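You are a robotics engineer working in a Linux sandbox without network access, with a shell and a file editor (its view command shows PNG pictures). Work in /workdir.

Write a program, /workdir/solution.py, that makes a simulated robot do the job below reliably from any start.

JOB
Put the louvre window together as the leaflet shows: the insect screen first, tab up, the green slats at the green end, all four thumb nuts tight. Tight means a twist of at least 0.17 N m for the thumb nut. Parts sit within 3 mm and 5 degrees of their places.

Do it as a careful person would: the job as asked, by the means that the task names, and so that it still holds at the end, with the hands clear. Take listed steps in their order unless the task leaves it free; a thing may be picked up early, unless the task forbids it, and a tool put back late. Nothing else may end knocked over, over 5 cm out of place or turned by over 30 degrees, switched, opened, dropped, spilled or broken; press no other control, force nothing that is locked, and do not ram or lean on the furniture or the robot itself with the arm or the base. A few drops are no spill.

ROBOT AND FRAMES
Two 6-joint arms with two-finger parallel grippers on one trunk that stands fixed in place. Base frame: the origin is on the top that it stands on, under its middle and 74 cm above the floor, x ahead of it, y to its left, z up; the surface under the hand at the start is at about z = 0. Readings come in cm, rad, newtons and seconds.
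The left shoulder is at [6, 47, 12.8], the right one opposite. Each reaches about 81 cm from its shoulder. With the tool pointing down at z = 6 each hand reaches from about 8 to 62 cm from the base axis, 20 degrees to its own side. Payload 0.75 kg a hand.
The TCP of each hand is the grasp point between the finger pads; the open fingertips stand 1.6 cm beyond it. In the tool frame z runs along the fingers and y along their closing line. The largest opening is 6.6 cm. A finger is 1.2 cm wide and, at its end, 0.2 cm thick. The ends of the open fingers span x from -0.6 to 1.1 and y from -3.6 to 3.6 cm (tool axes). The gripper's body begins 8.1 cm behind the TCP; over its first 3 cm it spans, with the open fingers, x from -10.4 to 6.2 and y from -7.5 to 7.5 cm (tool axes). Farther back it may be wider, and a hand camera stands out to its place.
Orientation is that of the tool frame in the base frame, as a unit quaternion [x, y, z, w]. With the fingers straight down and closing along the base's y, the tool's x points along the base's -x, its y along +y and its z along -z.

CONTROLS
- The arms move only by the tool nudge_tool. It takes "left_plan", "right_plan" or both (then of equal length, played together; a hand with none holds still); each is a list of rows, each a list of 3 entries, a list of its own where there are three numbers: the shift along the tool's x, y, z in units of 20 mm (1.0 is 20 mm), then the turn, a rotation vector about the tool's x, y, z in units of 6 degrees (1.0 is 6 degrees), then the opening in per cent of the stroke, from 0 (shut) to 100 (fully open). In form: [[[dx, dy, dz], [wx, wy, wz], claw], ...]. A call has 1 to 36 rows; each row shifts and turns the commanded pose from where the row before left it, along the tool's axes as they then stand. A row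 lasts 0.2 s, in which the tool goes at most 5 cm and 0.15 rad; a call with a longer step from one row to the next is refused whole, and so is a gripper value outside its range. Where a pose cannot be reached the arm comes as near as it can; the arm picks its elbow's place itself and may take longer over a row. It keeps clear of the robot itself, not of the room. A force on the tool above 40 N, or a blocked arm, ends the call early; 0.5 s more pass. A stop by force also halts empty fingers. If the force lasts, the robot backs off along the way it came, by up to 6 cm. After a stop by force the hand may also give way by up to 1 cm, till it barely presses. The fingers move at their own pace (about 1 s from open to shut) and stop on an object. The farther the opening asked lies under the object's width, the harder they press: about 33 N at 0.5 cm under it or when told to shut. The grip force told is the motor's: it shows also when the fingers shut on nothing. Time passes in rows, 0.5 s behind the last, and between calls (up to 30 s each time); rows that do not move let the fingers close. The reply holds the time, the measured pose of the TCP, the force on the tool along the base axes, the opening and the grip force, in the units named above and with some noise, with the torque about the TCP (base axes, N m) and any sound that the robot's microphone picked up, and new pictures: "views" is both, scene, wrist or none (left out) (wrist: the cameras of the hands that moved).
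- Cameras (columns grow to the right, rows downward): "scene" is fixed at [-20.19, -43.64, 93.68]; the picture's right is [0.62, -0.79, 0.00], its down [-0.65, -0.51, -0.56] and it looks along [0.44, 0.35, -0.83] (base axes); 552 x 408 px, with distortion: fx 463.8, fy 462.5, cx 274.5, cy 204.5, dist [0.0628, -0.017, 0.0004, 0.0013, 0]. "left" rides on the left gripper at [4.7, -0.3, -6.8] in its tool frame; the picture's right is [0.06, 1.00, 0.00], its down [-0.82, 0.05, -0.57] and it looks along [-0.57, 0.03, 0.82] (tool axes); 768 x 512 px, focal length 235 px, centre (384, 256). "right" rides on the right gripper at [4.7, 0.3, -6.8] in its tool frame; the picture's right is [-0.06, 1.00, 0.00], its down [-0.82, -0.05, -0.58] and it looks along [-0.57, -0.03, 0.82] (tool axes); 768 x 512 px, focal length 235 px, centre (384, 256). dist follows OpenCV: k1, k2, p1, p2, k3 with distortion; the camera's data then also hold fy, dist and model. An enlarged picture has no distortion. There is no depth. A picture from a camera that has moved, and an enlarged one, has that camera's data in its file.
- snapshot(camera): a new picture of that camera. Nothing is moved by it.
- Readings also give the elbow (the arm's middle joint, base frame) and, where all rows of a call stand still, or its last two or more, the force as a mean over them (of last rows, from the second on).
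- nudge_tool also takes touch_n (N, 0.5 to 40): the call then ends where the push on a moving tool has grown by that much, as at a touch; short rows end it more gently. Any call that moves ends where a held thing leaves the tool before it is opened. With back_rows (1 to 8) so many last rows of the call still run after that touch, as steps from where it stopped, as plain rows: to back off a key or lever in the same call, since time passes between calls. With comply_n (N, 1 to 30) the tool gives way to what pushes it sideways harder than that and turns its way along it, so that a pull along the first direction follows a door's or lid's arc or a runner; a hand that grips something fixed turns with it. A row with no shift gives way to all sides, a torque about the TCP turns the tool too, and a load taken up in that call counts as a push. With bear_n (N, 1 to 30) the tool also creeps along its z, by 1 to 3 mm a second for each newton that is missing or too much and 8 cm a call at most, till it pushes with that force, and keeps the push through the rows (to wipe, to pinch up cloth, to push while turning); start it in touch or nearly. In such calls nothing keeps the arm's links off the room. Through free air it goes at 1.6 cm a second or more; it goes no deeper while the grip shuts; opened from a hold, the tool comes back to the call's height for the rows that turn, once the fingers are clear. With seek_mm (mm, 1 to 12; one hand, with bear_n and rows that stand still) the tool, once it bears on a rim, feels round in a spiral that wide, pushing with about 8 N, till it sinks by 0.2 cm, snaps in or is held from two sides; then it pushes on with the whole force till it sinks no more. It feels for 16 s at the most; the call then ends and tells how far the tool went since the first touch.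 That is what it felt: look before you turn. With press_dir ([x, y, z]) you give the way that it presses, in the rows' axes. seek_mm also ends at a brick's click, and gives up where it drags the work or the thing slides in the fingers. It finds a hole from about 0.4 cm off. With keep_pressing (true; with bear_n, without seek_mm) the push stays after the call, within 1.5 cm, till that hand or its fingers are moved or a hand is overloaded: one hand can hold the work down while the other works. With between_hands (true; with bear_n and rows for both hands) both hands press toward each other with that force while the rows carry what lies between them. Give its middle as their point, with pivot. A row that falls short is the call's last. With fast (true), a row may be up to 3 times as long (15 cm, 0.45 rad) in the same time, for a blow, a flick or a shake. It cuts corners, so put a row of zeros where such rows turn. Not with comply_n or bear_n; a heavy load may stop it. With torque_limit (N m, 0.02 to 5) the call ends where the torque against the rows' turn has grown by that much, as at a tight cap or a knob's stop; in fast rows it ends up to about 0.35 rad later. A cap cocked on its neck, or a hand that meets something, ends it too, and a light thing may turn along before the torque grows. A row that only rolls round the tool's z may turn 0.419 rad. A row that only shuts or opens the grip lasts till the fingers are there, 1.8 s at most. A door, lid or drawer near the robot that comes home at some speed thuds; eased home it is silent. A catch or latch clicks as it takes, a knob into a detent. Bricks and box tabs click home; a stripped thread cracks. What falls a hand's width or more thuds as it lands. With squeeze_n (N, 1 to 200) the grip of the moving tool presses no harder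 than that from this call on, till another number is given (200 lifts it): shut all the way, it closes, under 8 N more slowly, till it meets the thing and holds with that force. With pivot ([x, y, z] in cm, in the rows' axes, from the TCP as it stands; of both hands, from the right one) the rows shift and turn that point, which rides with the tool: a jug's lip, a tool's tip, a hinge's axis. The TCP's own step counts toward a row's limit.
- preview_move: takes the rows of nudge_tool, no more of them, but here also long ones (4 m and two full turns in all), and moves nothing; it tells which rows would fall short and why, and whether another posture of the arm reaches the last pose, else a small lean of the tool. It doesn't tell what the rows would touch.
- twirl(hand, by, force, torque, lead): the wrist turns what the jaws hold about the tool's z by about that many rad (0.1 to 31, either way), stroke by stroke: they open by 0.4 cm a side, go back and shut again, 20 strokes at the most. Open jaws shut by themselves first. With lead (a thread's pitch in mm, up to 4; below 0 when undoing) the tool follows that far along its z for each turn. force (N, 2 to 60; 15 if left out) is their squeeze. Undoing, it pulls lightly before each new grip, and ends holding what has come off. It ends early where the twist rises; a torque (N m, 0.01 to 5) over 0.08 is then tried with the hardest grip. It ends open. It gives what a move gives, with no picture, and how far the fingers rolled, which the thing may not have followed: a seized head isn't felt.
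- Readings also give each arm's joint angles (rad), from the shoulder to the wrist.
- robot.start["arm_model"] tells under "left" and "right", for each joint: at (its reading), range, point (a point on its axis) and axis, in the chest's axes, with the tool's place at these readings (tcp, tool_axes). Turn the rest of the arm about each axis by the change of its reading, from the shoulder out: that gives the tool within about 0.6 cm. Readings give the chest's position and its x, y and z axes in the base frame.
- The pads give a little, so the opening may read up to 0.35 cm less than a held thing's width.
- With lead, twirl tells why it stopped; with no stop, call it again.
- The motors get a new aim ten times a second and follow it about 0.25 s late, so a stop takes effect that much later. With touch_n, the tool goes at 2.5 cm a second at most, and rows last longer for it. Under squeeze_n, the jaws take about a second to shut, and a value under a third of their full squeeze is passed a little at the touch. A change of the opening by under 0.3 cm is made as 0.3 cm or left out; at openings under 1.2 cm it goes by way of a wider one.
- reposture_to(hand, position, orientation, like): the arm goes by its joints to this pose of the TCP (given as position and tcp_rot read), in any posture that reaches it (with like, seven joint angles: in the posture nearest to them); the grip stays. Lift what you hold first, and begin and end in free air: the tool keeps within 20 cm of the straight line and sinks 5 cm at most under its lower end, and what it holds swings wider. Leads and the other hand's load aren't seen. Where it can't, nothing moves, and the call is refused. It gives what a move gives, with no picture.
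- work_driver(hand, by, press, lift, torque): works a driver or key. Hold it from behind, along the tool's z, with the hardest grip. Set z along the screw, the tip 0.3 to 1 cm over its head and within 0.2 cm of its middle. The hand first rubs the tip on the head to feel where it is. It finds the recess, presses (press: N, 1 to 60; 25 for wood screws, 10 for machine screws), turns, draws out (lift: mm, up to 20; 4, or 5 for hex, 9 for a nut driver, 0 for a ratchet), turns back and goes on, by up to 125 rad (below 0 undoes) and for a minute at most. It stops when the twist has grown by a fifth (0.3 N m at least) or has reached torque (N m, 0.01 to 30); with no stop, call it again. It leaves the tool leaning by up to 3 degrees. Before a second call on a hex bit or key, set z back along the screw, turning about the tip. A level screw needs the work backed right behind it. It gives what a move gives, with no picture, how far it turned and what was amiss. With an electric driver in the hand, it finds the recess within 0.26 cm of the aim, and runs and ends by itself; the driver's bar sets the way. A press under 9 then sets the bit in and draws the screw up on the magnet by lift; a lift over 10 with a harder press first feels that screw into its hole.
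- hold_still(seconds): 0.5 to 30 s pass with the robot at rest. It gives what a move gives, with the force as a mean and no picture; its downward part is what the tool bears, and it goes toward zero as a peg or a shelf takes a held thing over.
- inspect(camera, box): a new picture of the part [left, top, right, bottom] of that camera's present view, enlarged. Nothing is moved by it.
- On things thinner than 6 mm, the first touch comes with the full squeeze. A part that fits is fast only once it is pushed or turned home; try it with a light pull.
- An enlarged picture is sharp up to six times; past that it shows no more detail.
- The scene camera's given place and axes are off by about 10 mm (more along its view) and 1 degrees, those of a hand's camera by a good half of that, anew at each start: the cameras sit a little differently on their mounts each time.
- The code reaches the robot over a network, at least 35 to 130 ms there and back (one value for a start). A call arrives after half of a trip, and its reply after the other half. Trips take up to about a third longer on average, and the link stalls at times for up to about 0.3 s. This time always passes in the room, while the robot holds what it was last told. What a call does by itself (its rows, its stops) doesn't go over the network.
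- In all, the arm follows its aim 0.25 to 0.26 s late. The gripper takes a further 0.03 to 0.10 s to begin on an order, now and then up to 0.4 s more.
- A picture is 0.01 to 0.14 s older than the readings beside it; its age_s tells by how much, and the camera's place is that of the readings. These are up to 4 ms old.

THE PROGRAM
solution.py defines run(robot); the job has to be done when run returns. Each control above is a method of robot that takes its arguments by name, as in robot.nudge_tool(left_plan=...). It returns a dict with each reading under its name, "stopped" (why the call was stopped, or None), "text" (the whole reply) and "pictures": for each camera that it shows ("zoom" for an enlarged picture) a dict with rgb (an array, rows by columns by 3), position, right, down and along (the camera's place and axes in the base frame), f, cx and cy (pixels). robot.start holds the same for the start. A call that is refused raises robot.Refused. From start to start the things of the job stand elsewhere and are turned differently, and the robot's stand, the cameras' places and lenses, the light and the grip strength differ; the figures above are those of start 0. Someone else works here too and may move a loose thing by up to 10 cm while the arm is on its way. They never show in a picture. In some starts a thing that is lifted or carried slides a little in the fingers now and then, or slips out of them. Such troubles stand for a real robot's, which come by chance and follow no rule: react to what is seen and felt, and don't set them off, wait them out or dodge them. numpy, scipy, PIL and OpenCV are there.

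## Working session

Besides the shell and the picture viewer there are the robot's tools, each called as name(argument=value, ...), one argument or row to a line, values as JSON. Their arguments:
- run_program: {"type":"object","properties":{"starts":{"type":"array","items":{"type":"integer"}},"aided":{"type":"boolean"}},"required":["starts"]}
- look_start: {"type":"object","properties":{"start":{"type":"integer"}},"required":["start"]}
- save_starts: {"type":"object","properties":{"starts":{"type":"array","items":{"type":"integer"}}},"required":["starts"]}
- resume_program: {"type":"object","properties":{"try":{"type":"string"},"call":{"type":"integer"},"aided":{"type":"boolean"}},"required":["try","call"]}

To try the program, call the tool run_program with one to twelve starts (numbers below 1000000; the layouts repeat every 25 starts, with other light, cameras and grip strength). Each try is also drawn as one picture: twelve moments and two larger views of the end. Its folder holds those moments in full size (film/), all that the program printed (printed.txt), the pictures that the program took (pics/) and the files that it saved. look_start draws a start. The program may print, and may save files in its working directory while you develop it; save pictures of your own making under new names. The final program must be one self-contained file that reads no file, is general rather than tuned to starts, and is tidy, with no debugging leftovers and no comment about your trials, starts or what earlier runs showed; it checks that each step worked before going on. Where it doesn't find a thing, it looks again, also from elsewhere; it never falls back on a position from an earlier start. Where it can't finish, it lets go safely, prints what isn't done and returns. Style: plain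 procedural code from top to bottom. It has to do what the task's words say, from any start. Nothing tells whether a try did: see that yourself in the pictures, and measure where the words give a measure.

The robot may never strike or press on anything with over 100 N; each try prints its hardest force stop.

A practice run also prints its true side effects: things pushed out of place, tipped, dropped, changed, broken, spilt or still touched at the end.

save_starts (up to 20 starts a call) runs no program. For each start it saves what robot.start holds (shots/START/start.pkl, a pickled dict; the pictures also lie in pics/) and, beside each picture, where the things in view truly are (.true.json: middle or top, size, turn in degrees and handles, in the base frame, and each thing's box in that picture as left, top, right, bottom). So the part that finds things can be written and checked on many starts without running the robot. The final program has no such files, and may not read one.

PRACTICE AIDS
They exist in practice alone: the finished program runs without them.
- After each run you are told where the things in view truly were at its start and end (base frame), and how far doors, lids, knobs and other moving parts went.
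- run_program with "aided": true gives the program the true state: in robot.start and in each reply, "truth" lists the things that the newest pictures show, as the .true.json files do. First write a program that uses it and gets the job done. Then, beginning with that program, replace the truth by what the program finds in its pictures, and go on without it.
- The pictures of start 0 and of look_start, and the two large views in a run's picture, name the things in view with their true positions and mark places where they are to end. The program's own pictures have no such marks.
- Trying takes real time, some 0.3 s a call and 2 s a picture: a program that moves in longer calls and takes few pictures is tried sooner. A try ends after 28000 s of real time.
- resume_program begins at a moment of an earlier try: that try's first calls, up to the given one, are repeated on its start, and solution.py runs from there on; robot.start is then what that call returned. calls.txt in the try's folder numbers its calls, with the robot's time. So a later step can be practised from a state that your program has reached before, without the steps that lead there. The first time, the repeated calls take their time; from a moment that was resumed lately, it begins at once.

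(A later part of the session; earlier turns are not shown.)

run_program(
  starts=[2,3,6,7,14,25,26,29,30,33,37,38],
  aided=true,
)

```text
start 2: the program ran to its end; ended at 1376 s after 669 calls; force stops 0; side effects: none; picture: runs/048_start2/film.png
truly, at the start (base frame, cm): louvre frame middle [34.0, -1.9, 4.4], turned -88.0 degrees; insect screen middle [26.7, -23.7, 1.0], turned -86.0 degrees; white slat middle [20.5, 21.5, 3.3], turned -90.0 degrees; white slat middle [28.9, 21.5, 3.3], turned -90.0 degrees; white slat middle [33.1, 21.5, 3.3], turned -90.0 degrees; white slat middle [41.5, 21.5, 3.3], turned -90.0 degrees; green slat middle [24.7, 21.5, 3.3], turned -90.0 degrees; green slat middle [37.3, 21.5, 3.3], turned -90.0 degrees; cover strip middle [39.1, -38.9, 1.6], turned -85.0 degrees; cover strip middle [39.6, -45.1, 1.6], turned -85.0 degrees; thumb nut middle [8.6, 23.8, 0.8], turned 42.0 degrees; thumb nut middle [24.5, 37.7, 0.8], turned -95.0 degrees; thumb nut middle [46.5, 32.4, 0.8], turned -130.0 degrees; thumb nut middle [39.1, 41.1, 0.8], turned 157.0 degrees; slat board middle [31.0, 21.5, 0.9], turned -90.0 degrees; leaflet middle [66.7, -12.9, 13.3], turned -91.0 degrees
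truly, at the end (base frame, cm): louvre frame middle [24.2, -5.0, 4.4], turned 179.0 degrees; insect screen middle [24.3, -5.0, 1.5], turned 179.0 degrees; white slat middle [24.1, -6.9, 4.8], turned -1.0 degrees; white slat middle [24.1, -3.0, 4.8], turned -1.0 degrees; white slat middle [24.2, 0.8, 4.8], turned -1.0 degrees; white slat middle [24.3, 4.7, 4.8], turned -1.0 degrees; green slat middle [24.2, -14.8, 4.8], turned -1.0 degrees; green slat middle [24.1, -10.9, 4.8], turned -1.0 degrees; cover strip middle [33.6, -5.2, 7.6], turned -1.0 degrees; cover strip middle [14.7, -4.9, 7.6], turned -1.0 degrees; thumb nut middle [14.8, 5.0, 8.8], turned 15.0 degrees; thumb nut middle [14.6, -15.0, 8.8], turned 179.0 degrees; thumb nut middle [33.6, -15.1, 8.8], turned 134.0 degrees; thumb nut middle [33.8, 4.9, 8.8], turned 52.0 degrees; corroded impeller middle [26.0, 48.0, 1.2], turned -70.0 degrees; slat board middle [31.0, 21.5, 0.9], turned -90.0 degrees
The louvre window is together.
twists ['0.40', '0.36', '0.46', '0.35'] entered 10 gripped 16 started 4 |

start 3: the program ran to its end; ended at 1396 s after 677 calls; force stops 0; side effects: none; picture: runs/048_start3/film.png
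truly, at the start (base frame, cm): louvre frame middle [30.5, -7.6, 4.4], turned -82.0 degrees; insect screen middle [36.0, -31.2, 1.0], turned -96.0 degrees; white slat middle [16.2, 17.2, 3.3], turned -91.0 degrees; white slat middle [24.6, 17.1, 3.3], turned -91.0 degrees; white slat middle [28.8, 17.0, 3.3], turned -91.0 degrees; white slat middle [37.2, 17.0, 3.3], turned -91.0 degrees; green slat middle [20.4, 17.1, 3.3], turned -91.0 degrees; green slat middle [33.0, 17.0, 3.3], turned -91.0 degrees; cover strip middle [32.4, -45.8, 1.6], turned -97.0 degrees; cover strip middle [31.6, -51.9, 1.6], turned -97.0 degrees; thumb nut middle [7.9, 23.5, 0.8], turned 39.0 degrees; thumb nut middle [31.7, 35.0, 0.8], turned -99.0 degrees; thumb nut middle [32.0, 29.8, 0.8], turned -82.0 degrees; thumb nut middle [38.5, 34.0, 0.8], turned -167.0 degrees; slat board middle [26.7, 17.1, 0.9], turned -91.0 degrees; leaflet middle [64.0, -17.1, 13.3], turned -93.0 degrees
truly, at the end (base frame, cm): louvre frame middle [25.2, -7.9, 4.4], turned -176.0 degrees; insect screen middle [25.2, -7.8, 1.5], turned -175.0 degrees; white slat middle [25.4, -9.8, 4.8], turned 4.0 degrees; white slat middle [24.9, -5.9, 4.8], turned 4.0 degrees; white slat middle [24.8, -2.0, 4.8], turned 4.0 degrees; white slat middle [24.5, 1.8, 4.8], turned 4.0 degrees; green slat middle [25.9, -17.6, 4.8], turned 4.0 degrees; green slat middle [25.6, -13.7, 4.8], turned 4.0 degrees; cover strip middle [34.6, -7.1, 7.6], turned 4.0 degrees; cover strip middle [15.7, -8.6, 7.6], turned 4.0 degrees; thumb nut middle [14.9, 1.3, 8.8], turned 17.0 degrees; thumb nut middle [16.5, -18.6, 8.8], turned -177.0 degrees; thumb nut middle [33.9, 2.8, 8.8], turned -121.0 degrees; cover nut middle [27.7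, 57.3, 16.7], turned -90.0 degrees; corroded impeller middle [26.0, 43.0, 1.2], turned -70.0 degrees; strip rest middle [32.0, -48.8, 0.6], turned -97.0 degrees
The louvre window is together.
twists ['0.48', '0.39', '0.45', '0.36'] entered 10 gripped 16 started 4 |

start 6: the program ran to its end; ended at 1440 s after 696 calls; force stops 0; side effects: none; picture: runs/048_start6/film.png
truly, at the start (base frame, cm): louvre frame middle [25.3, -4.4, 4.4], turned -89.0 degrees; insect screen middle [28.1, -25.7, 1.0], turned -90.0 degrees; white slat middle [15.5, 20.5, 3.3], turned -84.0 degrees; white slat middle [23.9, 21.3, 3.3], turned -84.0 degrees; white slat middle [28.0, 21.7, 3.3], turned -84.0 degrees; white slat middle [36.4, 22.5, 3.3], turned -84.0 degrees; green slat middle [19.7, 20.9, 3.3], turned -84.0 degrees; green slat middle [32.2, 22.1, 3.3], turned -84.0 degrees; cover strip middle [33.0, -41.3, 1.6], turned -94.0 degrees; cover strip middle [32.6, -47.5, 1.6], turned -94.0 degrees; thumb nut middle [24.9, 40.5, 0.8], turned 141.0 degrees; thumb nut middle [12.3, 36.5, 0.8], turned -117.0 degrees; thumb nut middle [28.4, 35.6, 0.8], turned -102.0 degrees; thumb nut middle [53.2, 24.1, 0.8], turned -161.0 degrees; slat board middle [26.0, 21.5, 0.9], turned -84.0 degrees; leaflet middle [54.6, -10.6, 13.3], turned -91.0 degrees
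truly, at the end (base frame, cm): louvre frame middle [25.0, -5.6, 4.4], turned 179.0 degrees; insect screen middle [25.1, -5.6, 1.5], turned 179.0 degrees; white slat middle [24.9, -7.5, 4.8], turned -1.0 degrees; white slat middle [25.0, -3.6, 4.8], turned -1.0 degrees; white slat middle [25.2, 0.3, 4.8], turned -1.0 degrees; white slat middle [25.3, 4.2, 4.8], turned -1.0 degrees; green slat middle [24.8, -15.3, 4.8], turned -1.0 degrees; green slat middle [24.9, -11.4, 4.8], turned -1.0 degrees; cover strip middle [34.6, -5.8, 7.6], turned -1.0 degrees; cover strip middle [15.5, -5.5, 7.6], turned -2.0 degrees; thumb nut middle [15.3, -15.4, 8.8], turned 50.0 degrees; thumb nut middle [34.3, -15.8, 8.8], turned -117.0 degrees; thumb nut middle [34.8, 4.2, 8.8], turned -176.0 degrees; thumb nut middle [15.8, 4.6, 8.8], turned 109.0 degrees; corroded impeller middle [21.0, 48.0, 1.2], turned -70.0 degrees; strip rest middle [32.8, -44.4, 0.6], turned -94.0 degrees
The louvre window is together.
twists ['0.41', '0.40', '0.47', '0.39'] entered 12 gripped 17 started 4 |  506 1043.8 NOTE to the board [11.76 36.27] -16.22 False

start 7: the program ran to its end; ended at 1440 s after 705 calls; force stops 0; side effects: none; picture: runs/048_start7/film.png
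truly, at the start (base frame, cm): louvre frame middle [36.5, -4.0, 4.4], turned -88.0 degrees; insect screen middle [36.7, -26.2, 1.0], turned -93.0 degrees; white slat middle [20.5, 19.4, 3.3], turned -88.0 degrees; white slat middle [28.9, 19.7, 3.3], turned -88.0 degrees; white slat middle [33.1, 19.8, 3.3], turned -88.0 degrees; white slat middle [41.5, 20.0, 3.3], turned -88.0 degrees; green slat middle [24.7, 19.6, 3.3], turned -88.0 degrees; green slat middle [37.3, 19.9, 3.3], turned -88.0 degrees; cover strip middle [36.6, -42.9, 1.6], turned -85.0 degrees; cover strip middle [37.1, -49.1, 1.6], turned -85.0 degrees; thumb nut middle [16.1, 37.2, 0.8], turned 38.0 degrees; thumb nut middle [24.5, 33.7, 0.8], turned -82.0 degrees; thumb nut middle [34.8, 38.8, 0.8], turned -96.0 degrees; thumb nut middle [53.1, 30.5, 0.8], turned -53.0 degrees; slat board middle [31.0, 19.7, 0.9], turned -88.0 degrees; leaflet middle [65.0, -14.7, 13.3], turned -86.0 degrees
truly, at the end (base frame, cm): louvre frame middle [24.5, -6.6, 4.4], turned 180.0 degrees; insect screen middle [24.6, -6.7, 1.5], turned 180.0 degrees; white slat middle [24.5, -8.5, 4.8], turned 0.0 degrees; white slat middle [24.5, -4.6, 4.8], turned 0.0 degrees; white slat middle [24.6, -0.7, 4.8], turned 0.0 degrees; white slat middle [24.5, 3.2, 4.8], turned 0.0 degrees; green slat middle [24.5, -16.3, 4.8], turned 0.0 degrees; green slat middle [24.5, -12.4, 4.8], turned 0.0 degrees; cover strip middle [34.0, -6.5, 7.6], turned 0.0 degrees; cover strip middle [15.0, -6.4, 7.6], turned 0.0 degrees; thumb nut middle [14.9, -16.5, 8.8], turned 17.0 degrees; thumb nut middle [33.9, -16.6, 8.8], turned -154.0 degrees; thumb nut middle [34.1, 3.4, 8.8], turned 173.0 degrees; thumb nut middle [15.1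, 3.5, 8.8], turned -154.0 degrees; corroded impeller middle [26.0, 48.0, 1.2], turned -70.0 degrees; cover nut middle [27.7, 62.3, 16.7], turned -90.0 degrees
The louvre window is together.
twists ['0.40', '0.37', '0.40', '0.41'] entered 10 gripped 17 started 4 |  391  797.3 NOTE retry the nut is no longer where it was ;  417  839.9 NOTE to the board [17.24 37.03] -8.18 False

start 14: the program ran to its end; ended at 1557 s after 815 calls; force stops 0; side effects: none; picture: runs/048_start14/film.png
truly, at the start (base frame, cm): louvre frame middle [33.2, -3.0, 4.4], turned 99.0 degrees; insect screen middle [35.0, -25.2, 1.0], turned -90.0 degrees; white slat middle [20.5, 21.5, 3.3], turned -90.0 degrees; white slat middle [28.9, 21.5, 3.3], turned -90.0 degrees; white slat middle [33.1, 21.5, 3.3], turned -90.0 degrees; white slat middle [41.5, 21.5, 3.3], turned -90.0 degrees; green slat middle [24.7, 21.5, 3.3], turned -90.0 degrees; green slat middle [37.3, 21.5, 3.3], turned -90.0 degrees; cover strip middle [33.7, -37.4, 1.6], turned -86.0 degrees; cover strip middle [34.1, -43.6, 1.6], turned -86.0 degrees; thumb nut middle [18.5, 36.2, 0.8], turned 100.0 degrees; thumb nut middle [29.1, 38.3, 0.8], turned 3.0 degrees; thumb nut middle [46.3, 29.5, 0.8], turned -85.0 degrees; thumb nut middle [55.1, 32.8, 0.8], turned -174.0 degrees; slat board middle [31.0, 21.5, 0.9], turned -90.0 degrees; corroded impeller middle [26.0, 48.0, 1.2], turned -70.0 degrees
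truly, at the end (base frame, cm): louvre frame middle [25.0, -4.8, 4.4], turned 178.0 degrees; insect screen middle [24.9, -4.7, 1.5], turned -3.0 degrees; white slat middle [24.9, -6.7, 4.8], turned -2.0 degrees; white slat middle [25.1, -2.8, 4.8], turned -2.0 degrees; white slat middle [25.2, 1.1, 4.8], turned -2.0 degrees; white slat middle [25.5, 5.0, 4.8], turned -2.0 degrees; green slat middle [24.6, -14.5, 4.8], turned -2.0 degrees; green slat middle [24.7, -10.6, 4.8], turned -2.0 degrees; cover strip middle [15.6, -4.3, 7.6], turned -2.0 degrees; cover strip middle [34.4, -5.1, 7.6], turned -2.0 degrees; thumb nut middle [34.1, -15.2, 8.8], turned 47.0 degrees; thumb nut middle [34.9, 4.8, 8.8], turned -101.0 degrees; thumb nut middle [15.1, -14.4, 8.8], turned -156.0 degrees; thumb nut middle [15.9, 5.6, 8.8], turned 78.0 degrees; strip rest middle [33.9, -40.5, 0.6], turned -86.0 degrees; corroded impeller middle [26.0, 48.0, 1.2], turned -70.0 degrees
The louvre window is together.
twists ['0.28', '0.33', '0.33', '0.30'] entered 10 gripped 18 started 4 |   97  203.6 NOTE retry the frame could not be turned ;  433  841.9 NOTE take again nut False (0.13 0.00) ;  437  848.7 NOTE retry the nut is no longer where it was ;  584 1122.5 NOTE to the board [17.90 36.28] -5.32 False

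start 25: the program ran to its end; ended at 1432 s after 697 calls; force stops 0; side effects: none; picture: runs/048_start25/film.png
truly, at the start (base frame, cm): louvre frame middle [33.8, -4.6, 4.4], turned -90.0 degrees; insect screen middle [32.8, -26.6, 1.0], turned -87.0 degrees; white slat middle [19.1, 20.6, 3.3], turned -93.0 degrees; white slat middle [27.5, 20.2, 3.3], turned -93.0 degrees; white slat middle [31.7, 20.0, 3.3], turned -93.0 degrees; white slat middle [40.1, 19.6, 3.3], turned -93.0 degrees; green slat middle [23.3, 20.4, 3.3], turned -93.0 degrees; green slat middle [35.9, 19.8, 3.3], turned -93.0 degrees; cover strip middle [33.5, -40.0, 1.6], turned -96.0 degrees; cover strip middle [32.9, -46.2, 1.6], turned -96.0 degrees; thumb nut middle [11.8, 23.3, 0.8], turned -134.0 degrees; thumb nut middle [38.9, 38.7, 0.8], turned -74.0 degrees; thumb nut middle [33.8, 36.3, 0.8], turned -80.0 degrees; thumb nut middle [50.6, 24.6, 0.8], turned -155.0 degrees; slat board middle [29.6, 20.1, 0.9], turned -93.0 degrees; leaflet middle [62.9, -14.0, 13.3], turned -93.0 degrees
truly, at the end (base frame, cm): louvre frame middle [25.2, -6.2, 4.4], turned 177.0 degrees; insect screen middle [25.4, -6.3, 1.5], turned 177.0 degrees; white slat middle [25.0, -8.1, 4.8], turned -3.0 degrees; white slat middle [25.2, -4.2, 4.8], turned -3.0 degrees; white slat middle [25.4, -0.3, 4.8], turned -3.0 degrees; white slat middle [25.7, 3.5, 4.8], turned -3.0 degrees; green slat middle [24.7, -15.9, 4.8], turned -3.0 degrees; green slat middle [25.0, -12.0, 4.8], turned -3.0 degrees; cover strip middle [34.8, -6.7, 7.6], turned -3.0 degrees; cover strip middle [15.7, -5.7, 7.6], turned -3.0 degrees; thumb nut middle [16.2, 4.2, 8.8], turned -164.0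 degrees; thumb nut middle [15.2, -15.7, 8.8], turned 180.0 degrees; thumb nut middle [35.2, 3.3, 8.8], turned -162.0 degrees; thumb nut middle [34.2, -16.7, 8.8], turned 136.0 degrees; strip rest middle [33.2, -43.1, 0.6], turned -96.0 degrees; corroded impeller middle [26.0, 48.0, 1.2], turned -70.0 degrees
The louvre window is together.
twists ['0.40', '0.43', '0.57', '0.43'] entered 10 gripped 16 started 4 |  177  370.1 NOTE slid slat [-0.29 -0.09 -0.43] [-0.41 5.26 0.11] ;  496 1020.1 NOTE retry the nut is no longer where it was

start 26: the program ran to its end; ended at 1527 s after 730 calls; force stops 0; side effects: none; picture: runs/048_start26/film.png
truly, at the start (base frame, cm): louvre frame middle [33.7, -9.2, 4.4], turned -89.0 degrees; insect screen middle [34.5, -31.8, 1.0], turned -81.0 degrees; white slat middle [23.2, 14.4, 3.3], turned -86.0 degrees; white slat middle [31.6, 15.1, 3.3], turned -86.0 degrees; white slat middle [35.8, 15.4, 3.3], turned -86.0 degrees; white slat middle [44.2, 16.0, 3.3], turned -86.0 degrees; green slat middle [27.4, 14.8, 3.3], turned -86.0 degrees; green slat middle [40.0, 15.7, 3.3], turned -86.0 degrees; cover strip middle [31.5, -46.7, 1.6], turned -93.0 degrees; cover strip middle [31.1, -52.9, 1.6], turned -93.0 degrees; thumb nut middle [13.2, 24.4, 0.8], turned 21.0 degrees; thumb nut middle [19.7, 30.6, 0.8], turned -66.0 degrees; thumb nut middle [35.1, 35.7, 0.8], turned -108.0 degrees; thumb nut middle [35.1, 30.8, 0.8], turned -73.0 degrees; slat board middle [33.7, 15.2, 0.9], turned -86.0 degrees; corroded impeller middle [26.0, 43.0, 1.2], turned -70.0 degrees
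truly, at the end (base frame, cm): louvre frame middle [24.5, -11.8, 4.4], turned 178.0 degrees; insect screen middle [24.6, -11.9, 1.5], turned 178.0 degrees; white slat middle [24.4, -13.7, 4.8], turned -2.0 degrees; white slat middle [24.5, -9.8, 4.8], turned -2.0 degrees; white slat middle [24.8, -5.9, 4.8], turned -2.0 degrees; white slat middle [24.9, -2.0, 4.8], turned -2.0 degrees; green slat middle [24.0, -21.5, 4.8], turned -2.0 degrees; green slat middle [24.1, -17.6, 4.8], turned -2.0 degrees; cover strip middle [34.0, -12.1, 7.6], turned -2.0 degrees; cover strip middle [14.9, -11.3, 7.6], turned -2.0 degrees; thumb nut middle [15.4, -1.4, 8.8], turned -21.0 degrees; thumb nut middle [33.5, -22.2, 8.8], turned -135.0 degrees; thumb nut middle [14.5, -21.4, 8.8], turned 149.0 degrees; thumb nut middle [34.4, -2.2, 8.8], turned -163.0 degrees; cover nut middle [27.7, 57.3, 16.7], turned -90.0 degrees; corroded impeller middle [26.0, 43.0, 1.2], turned -70.0 degrees
The louvre window is together.
twists ['0.35', '0.42', '0.45', '0.35'] entered 10 gripped 18 started 4 |

start 29: the program ran to its end; ended at 1432 s after 713 calls; force stops 0; side effects: none; picture: runs/048_start29/film.png
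truly, at the start (base frame, cm): louvre frame middle [31.8, -4.4, 4.4], turned -90.0 degrees; insect screen middle [35.0, -25.2, 1.0], turned -90.0 degrees; white slat middle [20.4, 20.0, 3.3], turned -85.0 degrees; white slat middle [28.7, 20.7, 3.3], turned -85.0 degrees; white slat middle [32.9, 21.1, 3.3], turned -85.0 degrees; white slat middle [41.3, 21.9, 3.3], turned -85.0 degrees; green slat middle [24.6, 20.3, 3.3], turned -85.0 degrees; green slat middle [37.1, 21.5, 3.3], turned -85.0 degrees; cover strip middle [35.5, -41.0, 1.6], turned -106.0 degrees; cover strip middle [33.8, -47.0, 1.6], turned -106.0 degrees; thumb nut middle [11.2, 29.4, 0.8], turned -10.0 degrees; thumb nut middle [18.6, 38.1, 0.8], turned 109.0 degrees; thumb nut middle [34.0, 37.1, 0.8], turned -100.0 degrees; thumb nut middle [42.9, 41.0, 0.8], turned 62.0 degrees; slat board middle [30.8, 20.9, 0.9], turned -85.0 degrees; leaflet middle [61.6, -11.3, 13.3], turned -98.0 degrees
truly, at the end (base frame, cm): louvre frame middle [24.7, -5.3, 4.4], turned -178.0 degrees; insect screen middle [24.8, -5.2, 1.5], turned -178.0 degrees; white slat middle [24.7, -7.2, 4.8], turned 2.0 degrees; white slat middle [24.6, -3.3, 4.8], turned 2.0 degrees; white slat middle [24.6, 0.6, 4.8], turned 2.0 degrees; white slat middle [24.4, 4.5, 4.8], turned 2.0 degrees; green slat middle [25.0, -15.0, 4.8], turned 2.0 degrees; green slat middle [24.8, -11.1, 4.8], turned 2.0 degrees; cover strip middle [15.2, -5.5, 7.6], turned 2.0 degrees; cover strip middle [34.2, -4.9, 7.6], turned 2.0 degrees; thumb nut middle [14.9, 4.4, 8.8], turned -42.0 degrees; thumb nut middle [34.5, -14.9, 8.8], turned 78.0 degrees; thumb nut middle [33.9, 5.1, 8.8], turned 166.0 degrees; thumb nut middle [15.5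, -15.6, 8.8], turned -39.0 degrees; corroded impeller middle [26.0, 48.0, 1.2], turned -70.0 degrees; strip rest middle [34.7, -44.0, 0.6], turned -106.0 degrees
The louvre window is together.
twists ['0.44', '0.44', '0.46', '0.42'] entered 10 gripped 18 started 5 |  112  241.3 NOTE slid slat [-0.32 0.02 -0.71] [0.22 4.36 0.11] ;  197  400.9 NOTE slid slat [-0.49 0.01 -1.59] [-0.07 6.21 0.38] ;  495  990.9 NOTE to the board [18.32 38.03] -7.48 False ;  619 1234.4 STOP left stopped in row 14 (left hand): the held thing left the tool; the commanded pos ;  620 1238.3 NOTE lost nut [12.92 14.59 13.67] from [10.84 29.19 -0.01] ;  620 1238.3 NOTE retry the nut slipped out of the fingers

start 30: the program ran to its end; ended at 1410 s after 678 calls; force stops 0; side effects: none; picture: runs/048_start30/film.png
truly, at the start (base frame, cm): louvre frame middle [34.3, -4.0, 4.4], turned -91.0 degrees; insect screen middle [35.0, -28.0, 1.0], turned -94.0 degrees; white slat middle [18.6, 20.0, 3.3], turned -92.0 degrees; white slat middle [27.0, 19.8, 3.3], turned -92.0 degrees; white slat middle [31.2, 19.6, 3.3], turned -92.0 degrees; white slat middle [39.6, 19.4, 3.3], turned -92.0 degrees; green slat middle [22.8, 19.9, 3.3], turned -92.0 degrees; green slat middle [35.4, 19.5, 3.3], turned -92.0 degrees; cover strip middle [30.9, -41.7, 1.6], turned -92.0 degrees; cover strip middle [30.7, -47.9, 1.6], turned -92.0 degrees; thumb nut middle [28.6, 41.2, 0.8], turned 173.0 degrees; thumb nut middle [24.9, 35.6, 0.8], turned -88.0 degrees; thumb nut middle [35.7, 40.0, 0.8], turned -74.0 degrees; thumb nut middle [35.7, 33.9, 0.8], turned -4.0 degrees; slat board middle [29.1, 19.7, 0.9], turned -92.0 degrees; leaflet middle [61.7, -10.4, 13.3], turned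 -92.0 degrees
truly, at the end (base frame, cm): louvre frame middle [25.1, -6.7, 4.4], turned 178.0 degrees; insect screen middle [25.2, -6.8, 1.5], turned 178.0 degrees; white slat middle [25.0, -8.6, 4.8], turned -2.0 degrees; white slat middle [25.1, -4.7, 4.8], turned -2.0 degrees; white slat middle [25.3, -0.8, 4.8], turned -2.0 degrees; white slat middle [25.4, 3.1, 4.8], turned -2.0 degrees; green slat middle [24.7, -16.4, 4.8], turned -2.0 degrees; green slat middle [24.7, -12.5, 4.8], turned -2.0 degrees; cover strip middle [15.5, -6.2, 7.6], turned -2.0 degrees; cover strip middle [34.5, -7.0, 7.6], turned -2.0 degrees; thumb nut middle [16.0, 3.7, 8.8], turned 73.0 degrees; thumb nut middle [34.1, -17.1, 8.8], turned 178.0 degrees; thumb nut middle [15.1, -16.3, 8.8], turned -177.0 degrees; thumb nut middle [35.0, 2.9, 8.8], turned -95.0 degrees; strip rest middle [30.8, -44.8, 0.6], turned -92.0 degrees; corroded impeller middle [26.0, 48.0, 1.2], turned -70.0 degrees
The louvre window is together.
twists ['0.44', '0.37', '0.40', '0.41'] entered 10 gripped 16 started 4 |  484 1004.0 NOTE retry the nut is no longer where it was

start 33: the program ran to its end; ended at 1529 s after 753 calls; force stops 0; side effects: none; picture: runs/048_start33/film.png
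truly, at the start (base frame, cm): louvre frame middle [36.0, -3.7, 4.4], turned -92.0 degrees; insect screen middle [35.5, -24.9, 1.0], turned -91.0 degrees; white slat middle [16.7, 22.2, 3.3], turned -97.0 degrees; white slat middle [25.0, 21.1, 3.3], turned -97.0 degrees; white slat middle [29.2, 20.6, 3.3], turned -97.0 degrees; white slat middle [37.5, 19.6, 3.3], turned -97.0 degrees; green slat middle [20.8, 21.6, 3.3], turned -97.0 degrees; green slat middle [33.3, 20.1, 3.3], turned -97.0 degrees; cover strip middle [35.0, -38.8, 1.6], turned -93.0 degrees; cover strip middle [34.7, -45.0, 1.6], turned -93.0 degrees; thumb nut middle [6.6, 22.7, 0.8], turned -9.0 degrees; thumb nut middle [19.8, 35.6, 0.8], turned -54.0 degrees; thumb nut middle [44.7, 27.6, 0.8], turned -111.0 degrees; thumb nut middle [50.2, 34.3, 0.8], turned 85.0 degrees; slat board middle [27.1, 20.9, 0.9], turned -97.0 degrees; leaflet middle [67.1, -12.3, 13.3], turned -105.0 degrees
truly, at the end (base frame, cm): louvre frame middle [24.4, -6.2, 4.4], turned -176.0 degrees; insect screen middle [24.5, -6.3, 1.5], turned -176.0 degrees; white slat middle [24.6, -8.1, 4.8], turned 4.0 degrees; white slat middle [24.4, -4.2, 4.8], turned 4.0 degrees; white slat middle [24.1, -0.3, 4.8], turned 4.0 degrees; white slat middle [23.8, 3.6, 4.8], turned 4.0 degrees; green slat middle [25.1, -15.8, 4.8], turned 4.0 degrees; green slat middle [24.9, -11.9, 4.8], turned 4.0 degrees; cover strip middle [14.9, -6.6, 7.6], turned 3.0 degrees; cover strip middle [34.0, -5.5, 7.6], turned 3.0 degrees; thumb nut middle [14.3, 3.2, 8.8], turned -31.0 degrees; thumb nut middle [33.3, 4.4, 8.8], turned -86.0 degrees; thumb nut middle [15.6, -16.7, 8.8], turned 176.0 degrees; thumb nut middle [34.5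, -15.5, 8.8], turned 0.0 degrees; corroded impeller middle [26.0, 48.0, 1.2], turned -70.0 degrees; strip rest middle [34.8, -41.9, 0.6], turned -93.0 degrees
The louvre window is together.
twists ['0.26', '0.30', '0.35', '0.30'] entered 10 gripped 16 started 4 |

start 37: the program ran to its end; ended at 1386 s after 682 calls; force stops 0; side effects: none; picture: runs/048_start37/film.png
truly, at the start (base frame, cm): louvre frame middle [31.9, -2.1, 4.4], turned -94.0 degrees; insect screen middle [30.6, -25.1, 1.0], turned -90.0 degrees; white slat middle [20.6, 21.4, 3.3], turned -86.0 degrees; white slat middle [29.0, 21.9, 3.3], turned -86.0 degrees; white slat middle [33.1, 22.2, 3.3], turned -86.0 degrees; white slat middle [41.5, 22.8, 3.3], turned -86.0 degrees; green slat middle [24.8, 21.7, 3.3], turned -86.0 degrees; green slat middle [37.3, 22.5, 3.3], turned -86.0 degrees; cover strip middle [36.3, -39.9, 1.6], turned -81.0 degrees; cover strip middle [37.2, -46.0, 1.6], turned -81.0 degrees; thumb nut middle [12.3, 33.6, 0.8], turned -148.0 degrees; thumb nut middle [36.0, 37.1, 0.8], turned -112.0 degrees; thumb nut middle [48.8, 23.7, 0.8], turned 146.0 degrees; slat board middle [31.1, 22.1, 0.9], turned -86.0 degrees; corroded impeller middle [26.0, 48.0, 1.2], turned -70.0 degrees; leaflet middle [65.4, -13.7, 13.3], turned -102.0 degrees
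truly, at the end (base frame, cm): louvre frame middle [25.1, -5.1, 4.4], turned -179.0 degrees; insect screen middle [25.2, -5.1, 1.5], turned -179.0 degrees; white slat middle [25.0, -7.0, 4.8], turned 1.0 degrees; white slat middle [25.0, -3.1, 4.8], turned 1.0 degrees; white slat middle [24.9, 0.8, 4.8], turned 1.0 degrees; white slat middle [25.0, 4.7, 4.8], turned 1.0 degrees; green slat middle [25.2, -14.8, 4.8], turned 1.0 degrees; green slat middle [25.2, -10.9, 4.8], turned 1.0 degrees; cover strip middle [34.5, -5.0, 7.6], turned 1.0 degrees; cover strip middle [15.6, -5.1, 7.6], turned 0.0 degrees; thumb nut middle [15.4, 4.8, 8.8], turned -150.0 degrees; thumb nut middle [15.7, -15.2, 8.8], turned -158.0 degrees; thumb nut middle [34.4, 5.0, 8.8], turned 154.0 degrees; thumb nut middle [34.7, -15.0, 8.8], turned 62.0 degrees; corroded impeller middle [26.0, 48.0, 1.2], turned -70.0 degrees; strip rest middle [36.8, -42.9, 0.6], turned -81.0 degrees
The louvre window is together.
twists ['0.39', '0.44', '0.38', '0.37'] entered 10 gripped 17 started 4 |  594 1198.7 NOTE to the board [12.10 33.66] -9.03 False

start 38: the program ran to its end; ended at 1420 s after 723 calls; force stops 0; side effects: none; picture: runs/048_start38/film.png
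truly, at the start (base frame, cm): louvre frame middle [27.4, -7.3, 4.4], turned 102.0 degrees; insect screen middle [35.0, -30.2, 1.0], turned -90.0 degrees; white slat middle [21.4, 19.8, 3.3], turned -94.0 degrees; white slat middle [29.8, 19.3, 3.3], turned -94.0 degrees; white slat middle [34.0, 19.0, 3.3], turned -94.0 degrees; white slat middle [42.4, 18.5, 3.3], turned -94.0 degrees; green slat middle [25.6, 19.6, 3.3], turned -94.0 degrees; green slat middle [38.2, 18.8, 3.3], turned -94.0 degrees; cover strip middle [34.4, -42.3, 1.6], turned -93.0 degrees; cover strip middle [34.1, -48.5, 1.6], turned -93.0 degrees; thumb nut middle [1.5, 21.7, 0.8], turned -9.0 degrees; thumb nut middle [28.6, 33.9, 0.8], turned -55.0 degrees; thumb nut middle [35.3, 34.7, 0.8], turned 136.0 degrees; thumb nut middle [43.3, 38.7, 0.8], turned -33.0 degrees; slat board middle [31.9, 19.2, 0.9], turned -94.0 degrees; leaflet middle [62.8, -25.1, 13.3], turned -98.0 degrees
truly, at the end (base frame, cm): louvre frame middle [25.4, -7.1, 4.4], turned 178.0 degrees; insect screen middle [25.4, -7.1, 1.5], turned -3.0 degrees; white slat middle [25.3, -9.0, 4.8], turned -2.0 degrees; white slat middle [25.5, -5.1, 4.8], turned -2.0 degrees; white slat middle [25.6, -1.2, 4.8], turned -2.0 degrees; white slat middle [25.7, 2.6, 4.8], turned -2.0 degrees; green slat middle [24.9, -16.8, 4.8], turned -2.0 degrees; green slat middle [25.2, -12.9, 4.8], turned -2.0 degrees; cover strip middle [34.8, -7.5, 7.6], turned -2.0 degrees; cover strip middle [15.8, -6.8, 7.6], turned -2.0 degrees; thumb nut middle [16.3, 3.2, 8.8], turned -20.0 degrees; thumb nut middle [15.5, -16.8, 8.8], turned -131.0 degrees; thumb nut middle [35.2, 2.5, 8.8], turned 45.0 degrees; cover nut middle [27.7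, 57.3, 16.7], turned -90.0 degrees; corroded impeller middle [26.0, 43.0, 1.2], turned -70.0 degrees; strip rest middle [34.2, -45.4, 0.6], turned -93.0 degrees
The louvre window is together.
twists ['0.38', '0.33', '0.36', '0.36'] entered 10 gripped 16 started 5 |
```

```bash
cd /workdir; cat st1.py | head -30; python3 st1.py '048_*' | tail -30; cat runs/048_*/replies.txt | grep -o -i "sound[^|]*\|heard[^|]*\|microphone[^|]*" | sed 's/[0-9.]\+/N/g' | sort | uniq -c; grep -h "calibrated" runs/048_*/log.txt | cut -c1-100; grep -h "stroke\|twist " runs/048_start33/log.txt | head -24 | cut -c1-150
```

```text
import sys,glob,re,collections,numpy as np
D=collections.defaultdict(list)
for pat in sys.argv[1:]:
  for f in glob.glob(f'runs/{pat}/log.txt'):
    L=open(f).read().split('\n')
    for i,l in enumerate(L):
        m=re.search(r'spot (\w+) \S+ \(\((\S+) (\d+)',l)
        if m:
            stage='grasp' if 'gripped' in L[i+1] or 'settle' in L[i-1] else 'above' if 'settle' in L[i+1] else 'far'
            D[m[1],stage].append((float(m[2]),f.split('/')[1][4:]+':'+l.split()[0]))
        m=re.search(r'relate (\w+) \(\((\S+) \d+\) \((\S+) ',l)
        if m and not ('relate' in L[i-1] and L[i-1].split()[0]==l.split()[0]):
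            same=[re.search(r'relate (\w+) \(\((\S+) \d+\) \((\S+) ',k) for k in L[i:i+4] if k.split()[:1]==l.split()[:1] and 'relate' in k]
            D[m[1],'rel frame'].append((max(float(s[2]) for s in same),f.split('/')[1][4:]+':'+l.split()[0]));D[m[1],'rel part'].append((max(float(s[3]) for s in same),f.split('/')[1][4:]+':'+l.split()[0]))
for k in sorted(D):
    v=sorted(D[k]);print(k,len(v),'median',v[len(v)//2][0],'low',' '.join(f'{a}@{b[5:]}' for a,b in v[:4]))
('frame', 'above') 13 median 0.81 low 0.71@14:84 0.72@14:111 0.73@3:80 0.78@7:82
('frame', 'far') 19 median 0.65 low 0.53@3:92 0.53@7:94 0.54@14:106 0.54@14:97
('frame', 'grasp') 13 median 0.72 low 0.64@14:88 0.72@25:83 0.72@29:83 0.72@2:84
('nut', 'above') 55 median 0.8 low 0.65@25:517 0.66@3:606 0.71@37:589 0.71@6:501
('nut', 'far') 4 median 0.05 low 0.0@25:496 0.05@14:437 0.05@7:391 0.69@30:484
('nut', 'grasp') 107 median 0.75 low 0.04@14:433 0.49@37:592 0.57@37:480 0.57@6:504
('nut', 'rel frame') 174 median 0.72 low 0.64@6:639 0.65@30:673 0.65@37:466 0.66@25:556
('nut', 'rel part') 174 median 0.77 low 0.67@38:530 0.67@3:617 0.68@3:510 0.69@26:514
('rack', 'above') 72 median 0.89 low 0.81@6:97 0.83@6:121 0.85@26:121 0.85@26:97
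('rack', 'far') 12 median 0.91 low 0.88@25:45 0.88@6:45 0.89@30:45 0.89@33:45
('rack', 'grasp') 72 median 0.85 low 0.76@6:101 0.77@6:218 0.78@6:149 0.79@6:124
('screen', 'above') 12 median 0.86 low 0.74@3:53 0.83@25:53 0.83@7:53 0.85@33:53
('screen', 'far') 12 median 0.83 low 0.67@2:50 0.72@3:50 0.8@7:50 0.81@25:50
('screen', 'grasp') 12 median 0.88 low 0.81@3:56 0.82@7:57 0.83@14:60 0.85@33:56
('screen', 'rel frame') 48 median 0.73 low 0.58@6:70 0.59@6:67 0.61@6:63 0.65@33:71
('screen', 'rel part') 48 median 0.74 low 0.62@2:76 0.63@3:70 0.64@6:67 0.65@33:68
('slat', 'rel frame') 216 median 0.66 low 0.53@3:107 0.55@25:108 0.56@3:113 0.56@3:118
('slat', 'rel part') 216 median 0.76 low 0.58@33:132 0.58@33:138 0.58@3:113 0.59@33:114
('strip', 'above') 24 median 0.94 low 0.89@7:271 0.9@2:244 0.9@38:242 0.9@3:273
('strip', 'far') 27 median 0.9 low 0.59@33:268 0.66@29:260 0.68@30:266 0.81@3:270
('strip', 'grasp') 24 median 0.94 low 0.89@3:248 0.9@14:270 0.9@38:245 0.9@3:276
('strip', 'rel frame') 76 median 0.69 low 0.57@6:256 0.58@6:283 0.58@6:295 0.59@6:289
('strip', 'rel part') 76 median 0.89 low 0.73@2:254 0.79@7:254 0.82@14:277 0.82@25:253
      1 heard: thud 
  45  101.8 calibrated [0.71 1.15 1.58 1.25 1.21 0.74 0.36 0.57 0.70 0.62 1.03 1.08] (([-0.34 0.11 0
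  42   96.9 calibrated [1.01 0.61 0.92 1.43 1.85 1.60 0.81 0.89 0.82 1.10 1.78 1.25] (([-2.36 -0.28 
  42   98.2 calibrated [1.46 1.12 1.23 2.45 1.72 1.62 0.53 1.04 0.85 0.34 1.03 1.10] (([-0.82 0.16 0
  42  100.3 calibrated [2.04 0.89 0.83 2.60 1.53 1.53 1.23 0.96 1.32 0.86 1.20 1.75] (([-0.13 -0.00 
  42   98.2 calibrated [0.78 1.39 0.73 0.54 1.55 1.02 0.72 1.09 1.09 0.63 1.19 1.35] (([-1.03 0.15 -
  42  100.7 calibrated [0.85 0.94 0.68 1.10 1.86 1.52 1.02 1.15 1.29 1.11 1.31 1.37] (([-0.85 0.20 0
  42   99.3 calibrated [0.75 0.79 0.54 0.61 1.35 1.08 0.71 0.91 1.19 1.10 1.57 1.20] (([-1.13 -0.30 
  42  100.8 calibrated [1.02 0.80 0.78 1.07 1.31 1.00 1.44 1.05 0.67 0.78 1.22 1.78] (([-0.97 0.13 -
  42   96.4 calibrated [0.79 0.76 0.72 1.19 0.89 0.77 0.92 0.69 0.79 0.90 0.67 1.15] (([1.05 0.66 -0
  42   98.1 calibrated [1.04 1.25 1.07 1.35 0.90 0.95 0.31 0.57 0.40 0.66 1.05 0.59] (([0.26 0.27 -0
  42  103.6 calibrated [0.77 0.48 0.59 0.91 1.04 0.87 1.17 1.20 1.09 2.49 2.09 1.51] (([-0.60 -0.10 
  42   97.9 calibrated [2.06 0.75 0.33 2.14 1.31 1.06 0.86 1.35 1.52 0.54 0.38 1.44] (([1.99 0.75 -0
 324  682.1 stroke [33.65 4.75 10.55] -2.29 2.34 (0.50 -3.60 -8.00) (-0.02 0.04 0.05)
 330  695.4 stroke [33.63 4.77 10.57] -2.29 2.40 (1.70 -1.90 2.20) (0.09 0.12 0.03)
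 335  707.6 stroke [33.58 4.79 10.60] -2.29 2.40 (0.30 -1.20 -0.10) (0.09 0.12 0.03)
 342  723.2 stroke [33.53 4.86 10.30] -2.29 2.34 (1.40 -1.10 0.10) (0.03 0.09 0.03)
 347  735.3 stroke [33.59 4.84 10.41] -2.29 2.34 (-0.60 -1.50 -0.30) (0.15 0.13 0.06)
 354  751.2 stroke [33.58 4.82 10.34] -2.29 2.40 (0.40 -1.40 0.30) (0.12 0.05 0.01)
 361  766.8 stroke [33.51 4.82 10.10] -2.29 2.40 (1.50 -1.20 0.50) (-0.03 0.05 0.01)
 366  778.9 stroke [33.56 4.87 10.23] -2.29 2.34 (0.60 -2.40 1.50) (0.17 0.12 0.03)
 373  794.1 stroke [33.46 4.88 10.00] -1.74 2.37 (1.00 -2.90 2.60) (0.28 0.02 -0.18)
 374  795.2 twist (0.24) [33.56 4.93 10.00] -1.90 2.37
 375  796.5 twist (0.24 0.11) [33.77 4.96 10.02] -2.11 2.34
 380  802.7 twist (0.24 0.11 0.12) [33.45 4.77 10.01] -0.70 2.37
 381  803.7 twist (0.24 0.11 0.12 0.25) [33.41 4.74 10.01] -0.89 2.40
 386  810.1 twist (0.24 0.11 0.12 0.25 0.18) [33.53 4.89 9.98] 0.52 2.40
 387  811.1 twist (0.24 0.11 0.12 0.25 0.18 0.06) [33.52 4.88 9.98] 0.31 2.37
 392  817.2 twist (0.24 0.11 0.12 0.25 0.18 0.06 0.26) [33.51 4.94 9.91] -1.41 2.37
 393  818.2 twist (0.24 0.11 0.12 0.25 0.18 0.06 0.26 0.07) [33.76 5.08 9.91] -1.63 2.37
 454  941.1 stroke [16.40 -16.82 10.46] 2.28 2.34 (-3.20 -7.30 7.90) (0.05 -0.02 0.05)
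 460  954.4 stroke [16.34 -16.77 10.33] 2.30 2.34 (0.10 -0.40 8.10) (-0.08 0.04 0.03)
 465  966.4 stroke [16.38 -16.82 10.33] 2.29 2.40 (-0.50 -3.00 -0.60) (0.08 -0.19 0.04)
 470  978.5 stroke [16.45 -16.87 10.32] 2.29 2.40 (0.20 0.80 -1.20) (-0.09 0.06 0.07)
 475  990.3 stroke [16.47 -16.87 10.27] 2.30 2.34 (2.00 2.30 -0.30) (-0.08 0.09 0.03)
 480 1002.5 stroke [16.47 -16.94 10.27] 2.29 2.37 (0.60 0.20 -0.60) (0.06 -0.06 0.03)
 485 1014.3 stroke [16.48 -16.97 10.28] 2.30 2.40 (1.20 1.20 -0.40) (-0.04 0.11 -0.01)
```

```bash
cd /workdir && ls runs/048_start3/o | grep -E "^009" ; grep -h "spot frame" runs/048_start{3,7,14}/log.txt | cut -c1-170; python3 - <<'E'
import pickle,glob
f=sorted(glob.glob('runs/048_start33/o/*.pkl'))[-1]
t=pickle.load(open(f,'rb'))[3]
print([x for x in t if 'thumb' in x['name']][0])
E
sed -n '/^  8[0-9] /p;/^  9[0-9] /p;/^ 1[01][0-9] /p' runs/048_start14/log.txt | cut -c1-150
```

```text
0092_3.jpg
0092_3.pkl
0097_4.jpg
0097_4.pkl
  80  174.6 spot frame 127.60 ((0.73 236 [29.91 -7.74] 8.08) (0.73 236 [29.93 -7.74] 8.05) (0.73 236 [30.00 -7.75] 7.96))
  83  179.3 spot frame 85.25 ((0.72 154 [29.93 -7.76] 8.08))
  92  200.1 spot frame 360.80 ((0.53 636 [24.95 -8.10] -85.21) (0.53 636 [24.97 -8.10] -85.28) (0.53 637 [24.91 -8.08] -85.16))
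  82  177.4 spot frame 148.50 ((0.78 271 [36.81 -4.41] 1.35) (0.78 271 [36.85 -4.41] 1.27) (0.78 271 [36.87 -4.42] 1.24))
  85  182.3 spot frame 95.15 ((0.72 175 [36.89 -4.45] 1.22))
  94  203.9 spot frame 331.10 ((0.53 604 [24.84 -6.44] -90.93) (0.53 605 [24.92 -6.45] -91.02) (0.53 604 [24.92 -6.51] -91.04))
 401  813.5 spot frame 170.50 ((0.73 282 [24.99 -6.35] -90.76) (0.73 282 [24.97 -6.33] -90.77) (0.58 281 [24.93 -10.25] -90.70))
  84  176.5 spot frame 113.30 ((0.71 213 [33.12 -2.64] -170.08) (0.71 213 [33.07 -2.64] -170.07) (0.64 184 [29.23 -3.31] -170.05))
  88  183.8 spot frame 82.50 ((0.64 150 [33.07 -2.61] -170.10))
  97  203.6 spot frame 343.75 ((0.54 639 [25.41 -3.04] -102.29) (0.40 446 [23.79 -10.57] -102.23) (0.40 536 [24.62 -6.75] -102.22))
 106  218.8 spot frame 350.35 ((0.54 638 [25.44 -3.06] -102.29) (0.54 638 [25.44 -3.06] -102.27) (0.54 637 [25.38 -3.12] -102.21))
 111  231.2 spot frame 117.70 ((0.72 216 [25.45 -2.94] -102.17) (0.72 216 [25.48 -2.85] -102.08) (0.72 216 [25.46 -2.92] -102.14))
 115  238.5 spot frame 89.10 ((0.75 161 [25.46 -2.89] -102.18))
 123  250.6 spot frame 344.85 ((0.55 627 [25.12 -4.53] -93.90) (0.54 627 [25.15 -4.57] -93.95) (0.54 627 [25.17 -4.58] -93.98))
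 447  865.7 spot frame 174.35 ((0.72 267 [24.95 -4.05] -91.53) (0.72 268 [24.95 -4.05] -91.50) (0.61 243 [24.79 -8.00] -91.50))
{'name': 'thumb nut', 'centre': [14.3, 3.2, 8.8], 'size': [2.5, 2.5, 1.6], 'yaw': -31.0, 'tilt': 0, 'foot_top_z': [8.0, 9.6]}
  81  169.1 SAVED screen
  84  176.5 spot frame 113.30 ((0.71 213 [33.12 -2.64] -170.08) (0.71 213 [33.07 -2.64] -170.07) (0.64 184 [29.23 -3.31] -170.05))
  85  179.7   settle [0.10 0.07 0.07] [-3.14 3.48 -3.21 1.30 2.19 -2.09]
  86  182.3   settle [0.05 0.00 0.06] [0.73 0.71 0.96 -3.18 -3.47 1.51]
  88  183.8 spot frame 82.50 ((0.64 150 [33.07 -2.61] -170.10))
  88  183.8 gripped frame [-0.04 -0.05 0.02]
  89  185.3   width 2.98
  97  203.6 spot frame 343.75 ((0.54 639 [25.41 -3.04] -102.29) (0.40 446 [23.79 -10.57] -102.23) (0.40 536 [24.62 -6.75] -102.22))
  97  203.6 turned [25.41 -3.04] -102.29 goal [25.00 -4.00]
  97  203.6 NOTE retry the frame could not be turned
 106  218.8 spot frame 350.35 ((0.54 638 [25.44 -3.06] -102.29) (0.54 638 [25.44 -3.06] -102.27) (0.54 637 [25.38 -3.12] -102.21))
 111  231.2 spot frame 117.70 ((0.72 216 [25.45 -2.94] -102.17) (0.72 216 [25.48 -2.85] -102.08) (0.72 216 [25.46 -2.92] -102.14))
 112  234.4   settle [0.00 0.03 0.19] [-0.06 2.12 3.23 -1.26 -5.66 0.60]
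 113  237.0   settle [0.04 0.05 0.05] [0.06 -1.87 4.59 -2.53 -4.64 -1.70]
 115  238.5 spot frame 89.10 ((0.75 161 [25.46 -2.89] -102.18))
 115  238.5 gripped frame [0.06 -0.06 0.03]
 116  240.0   width 2.98
```

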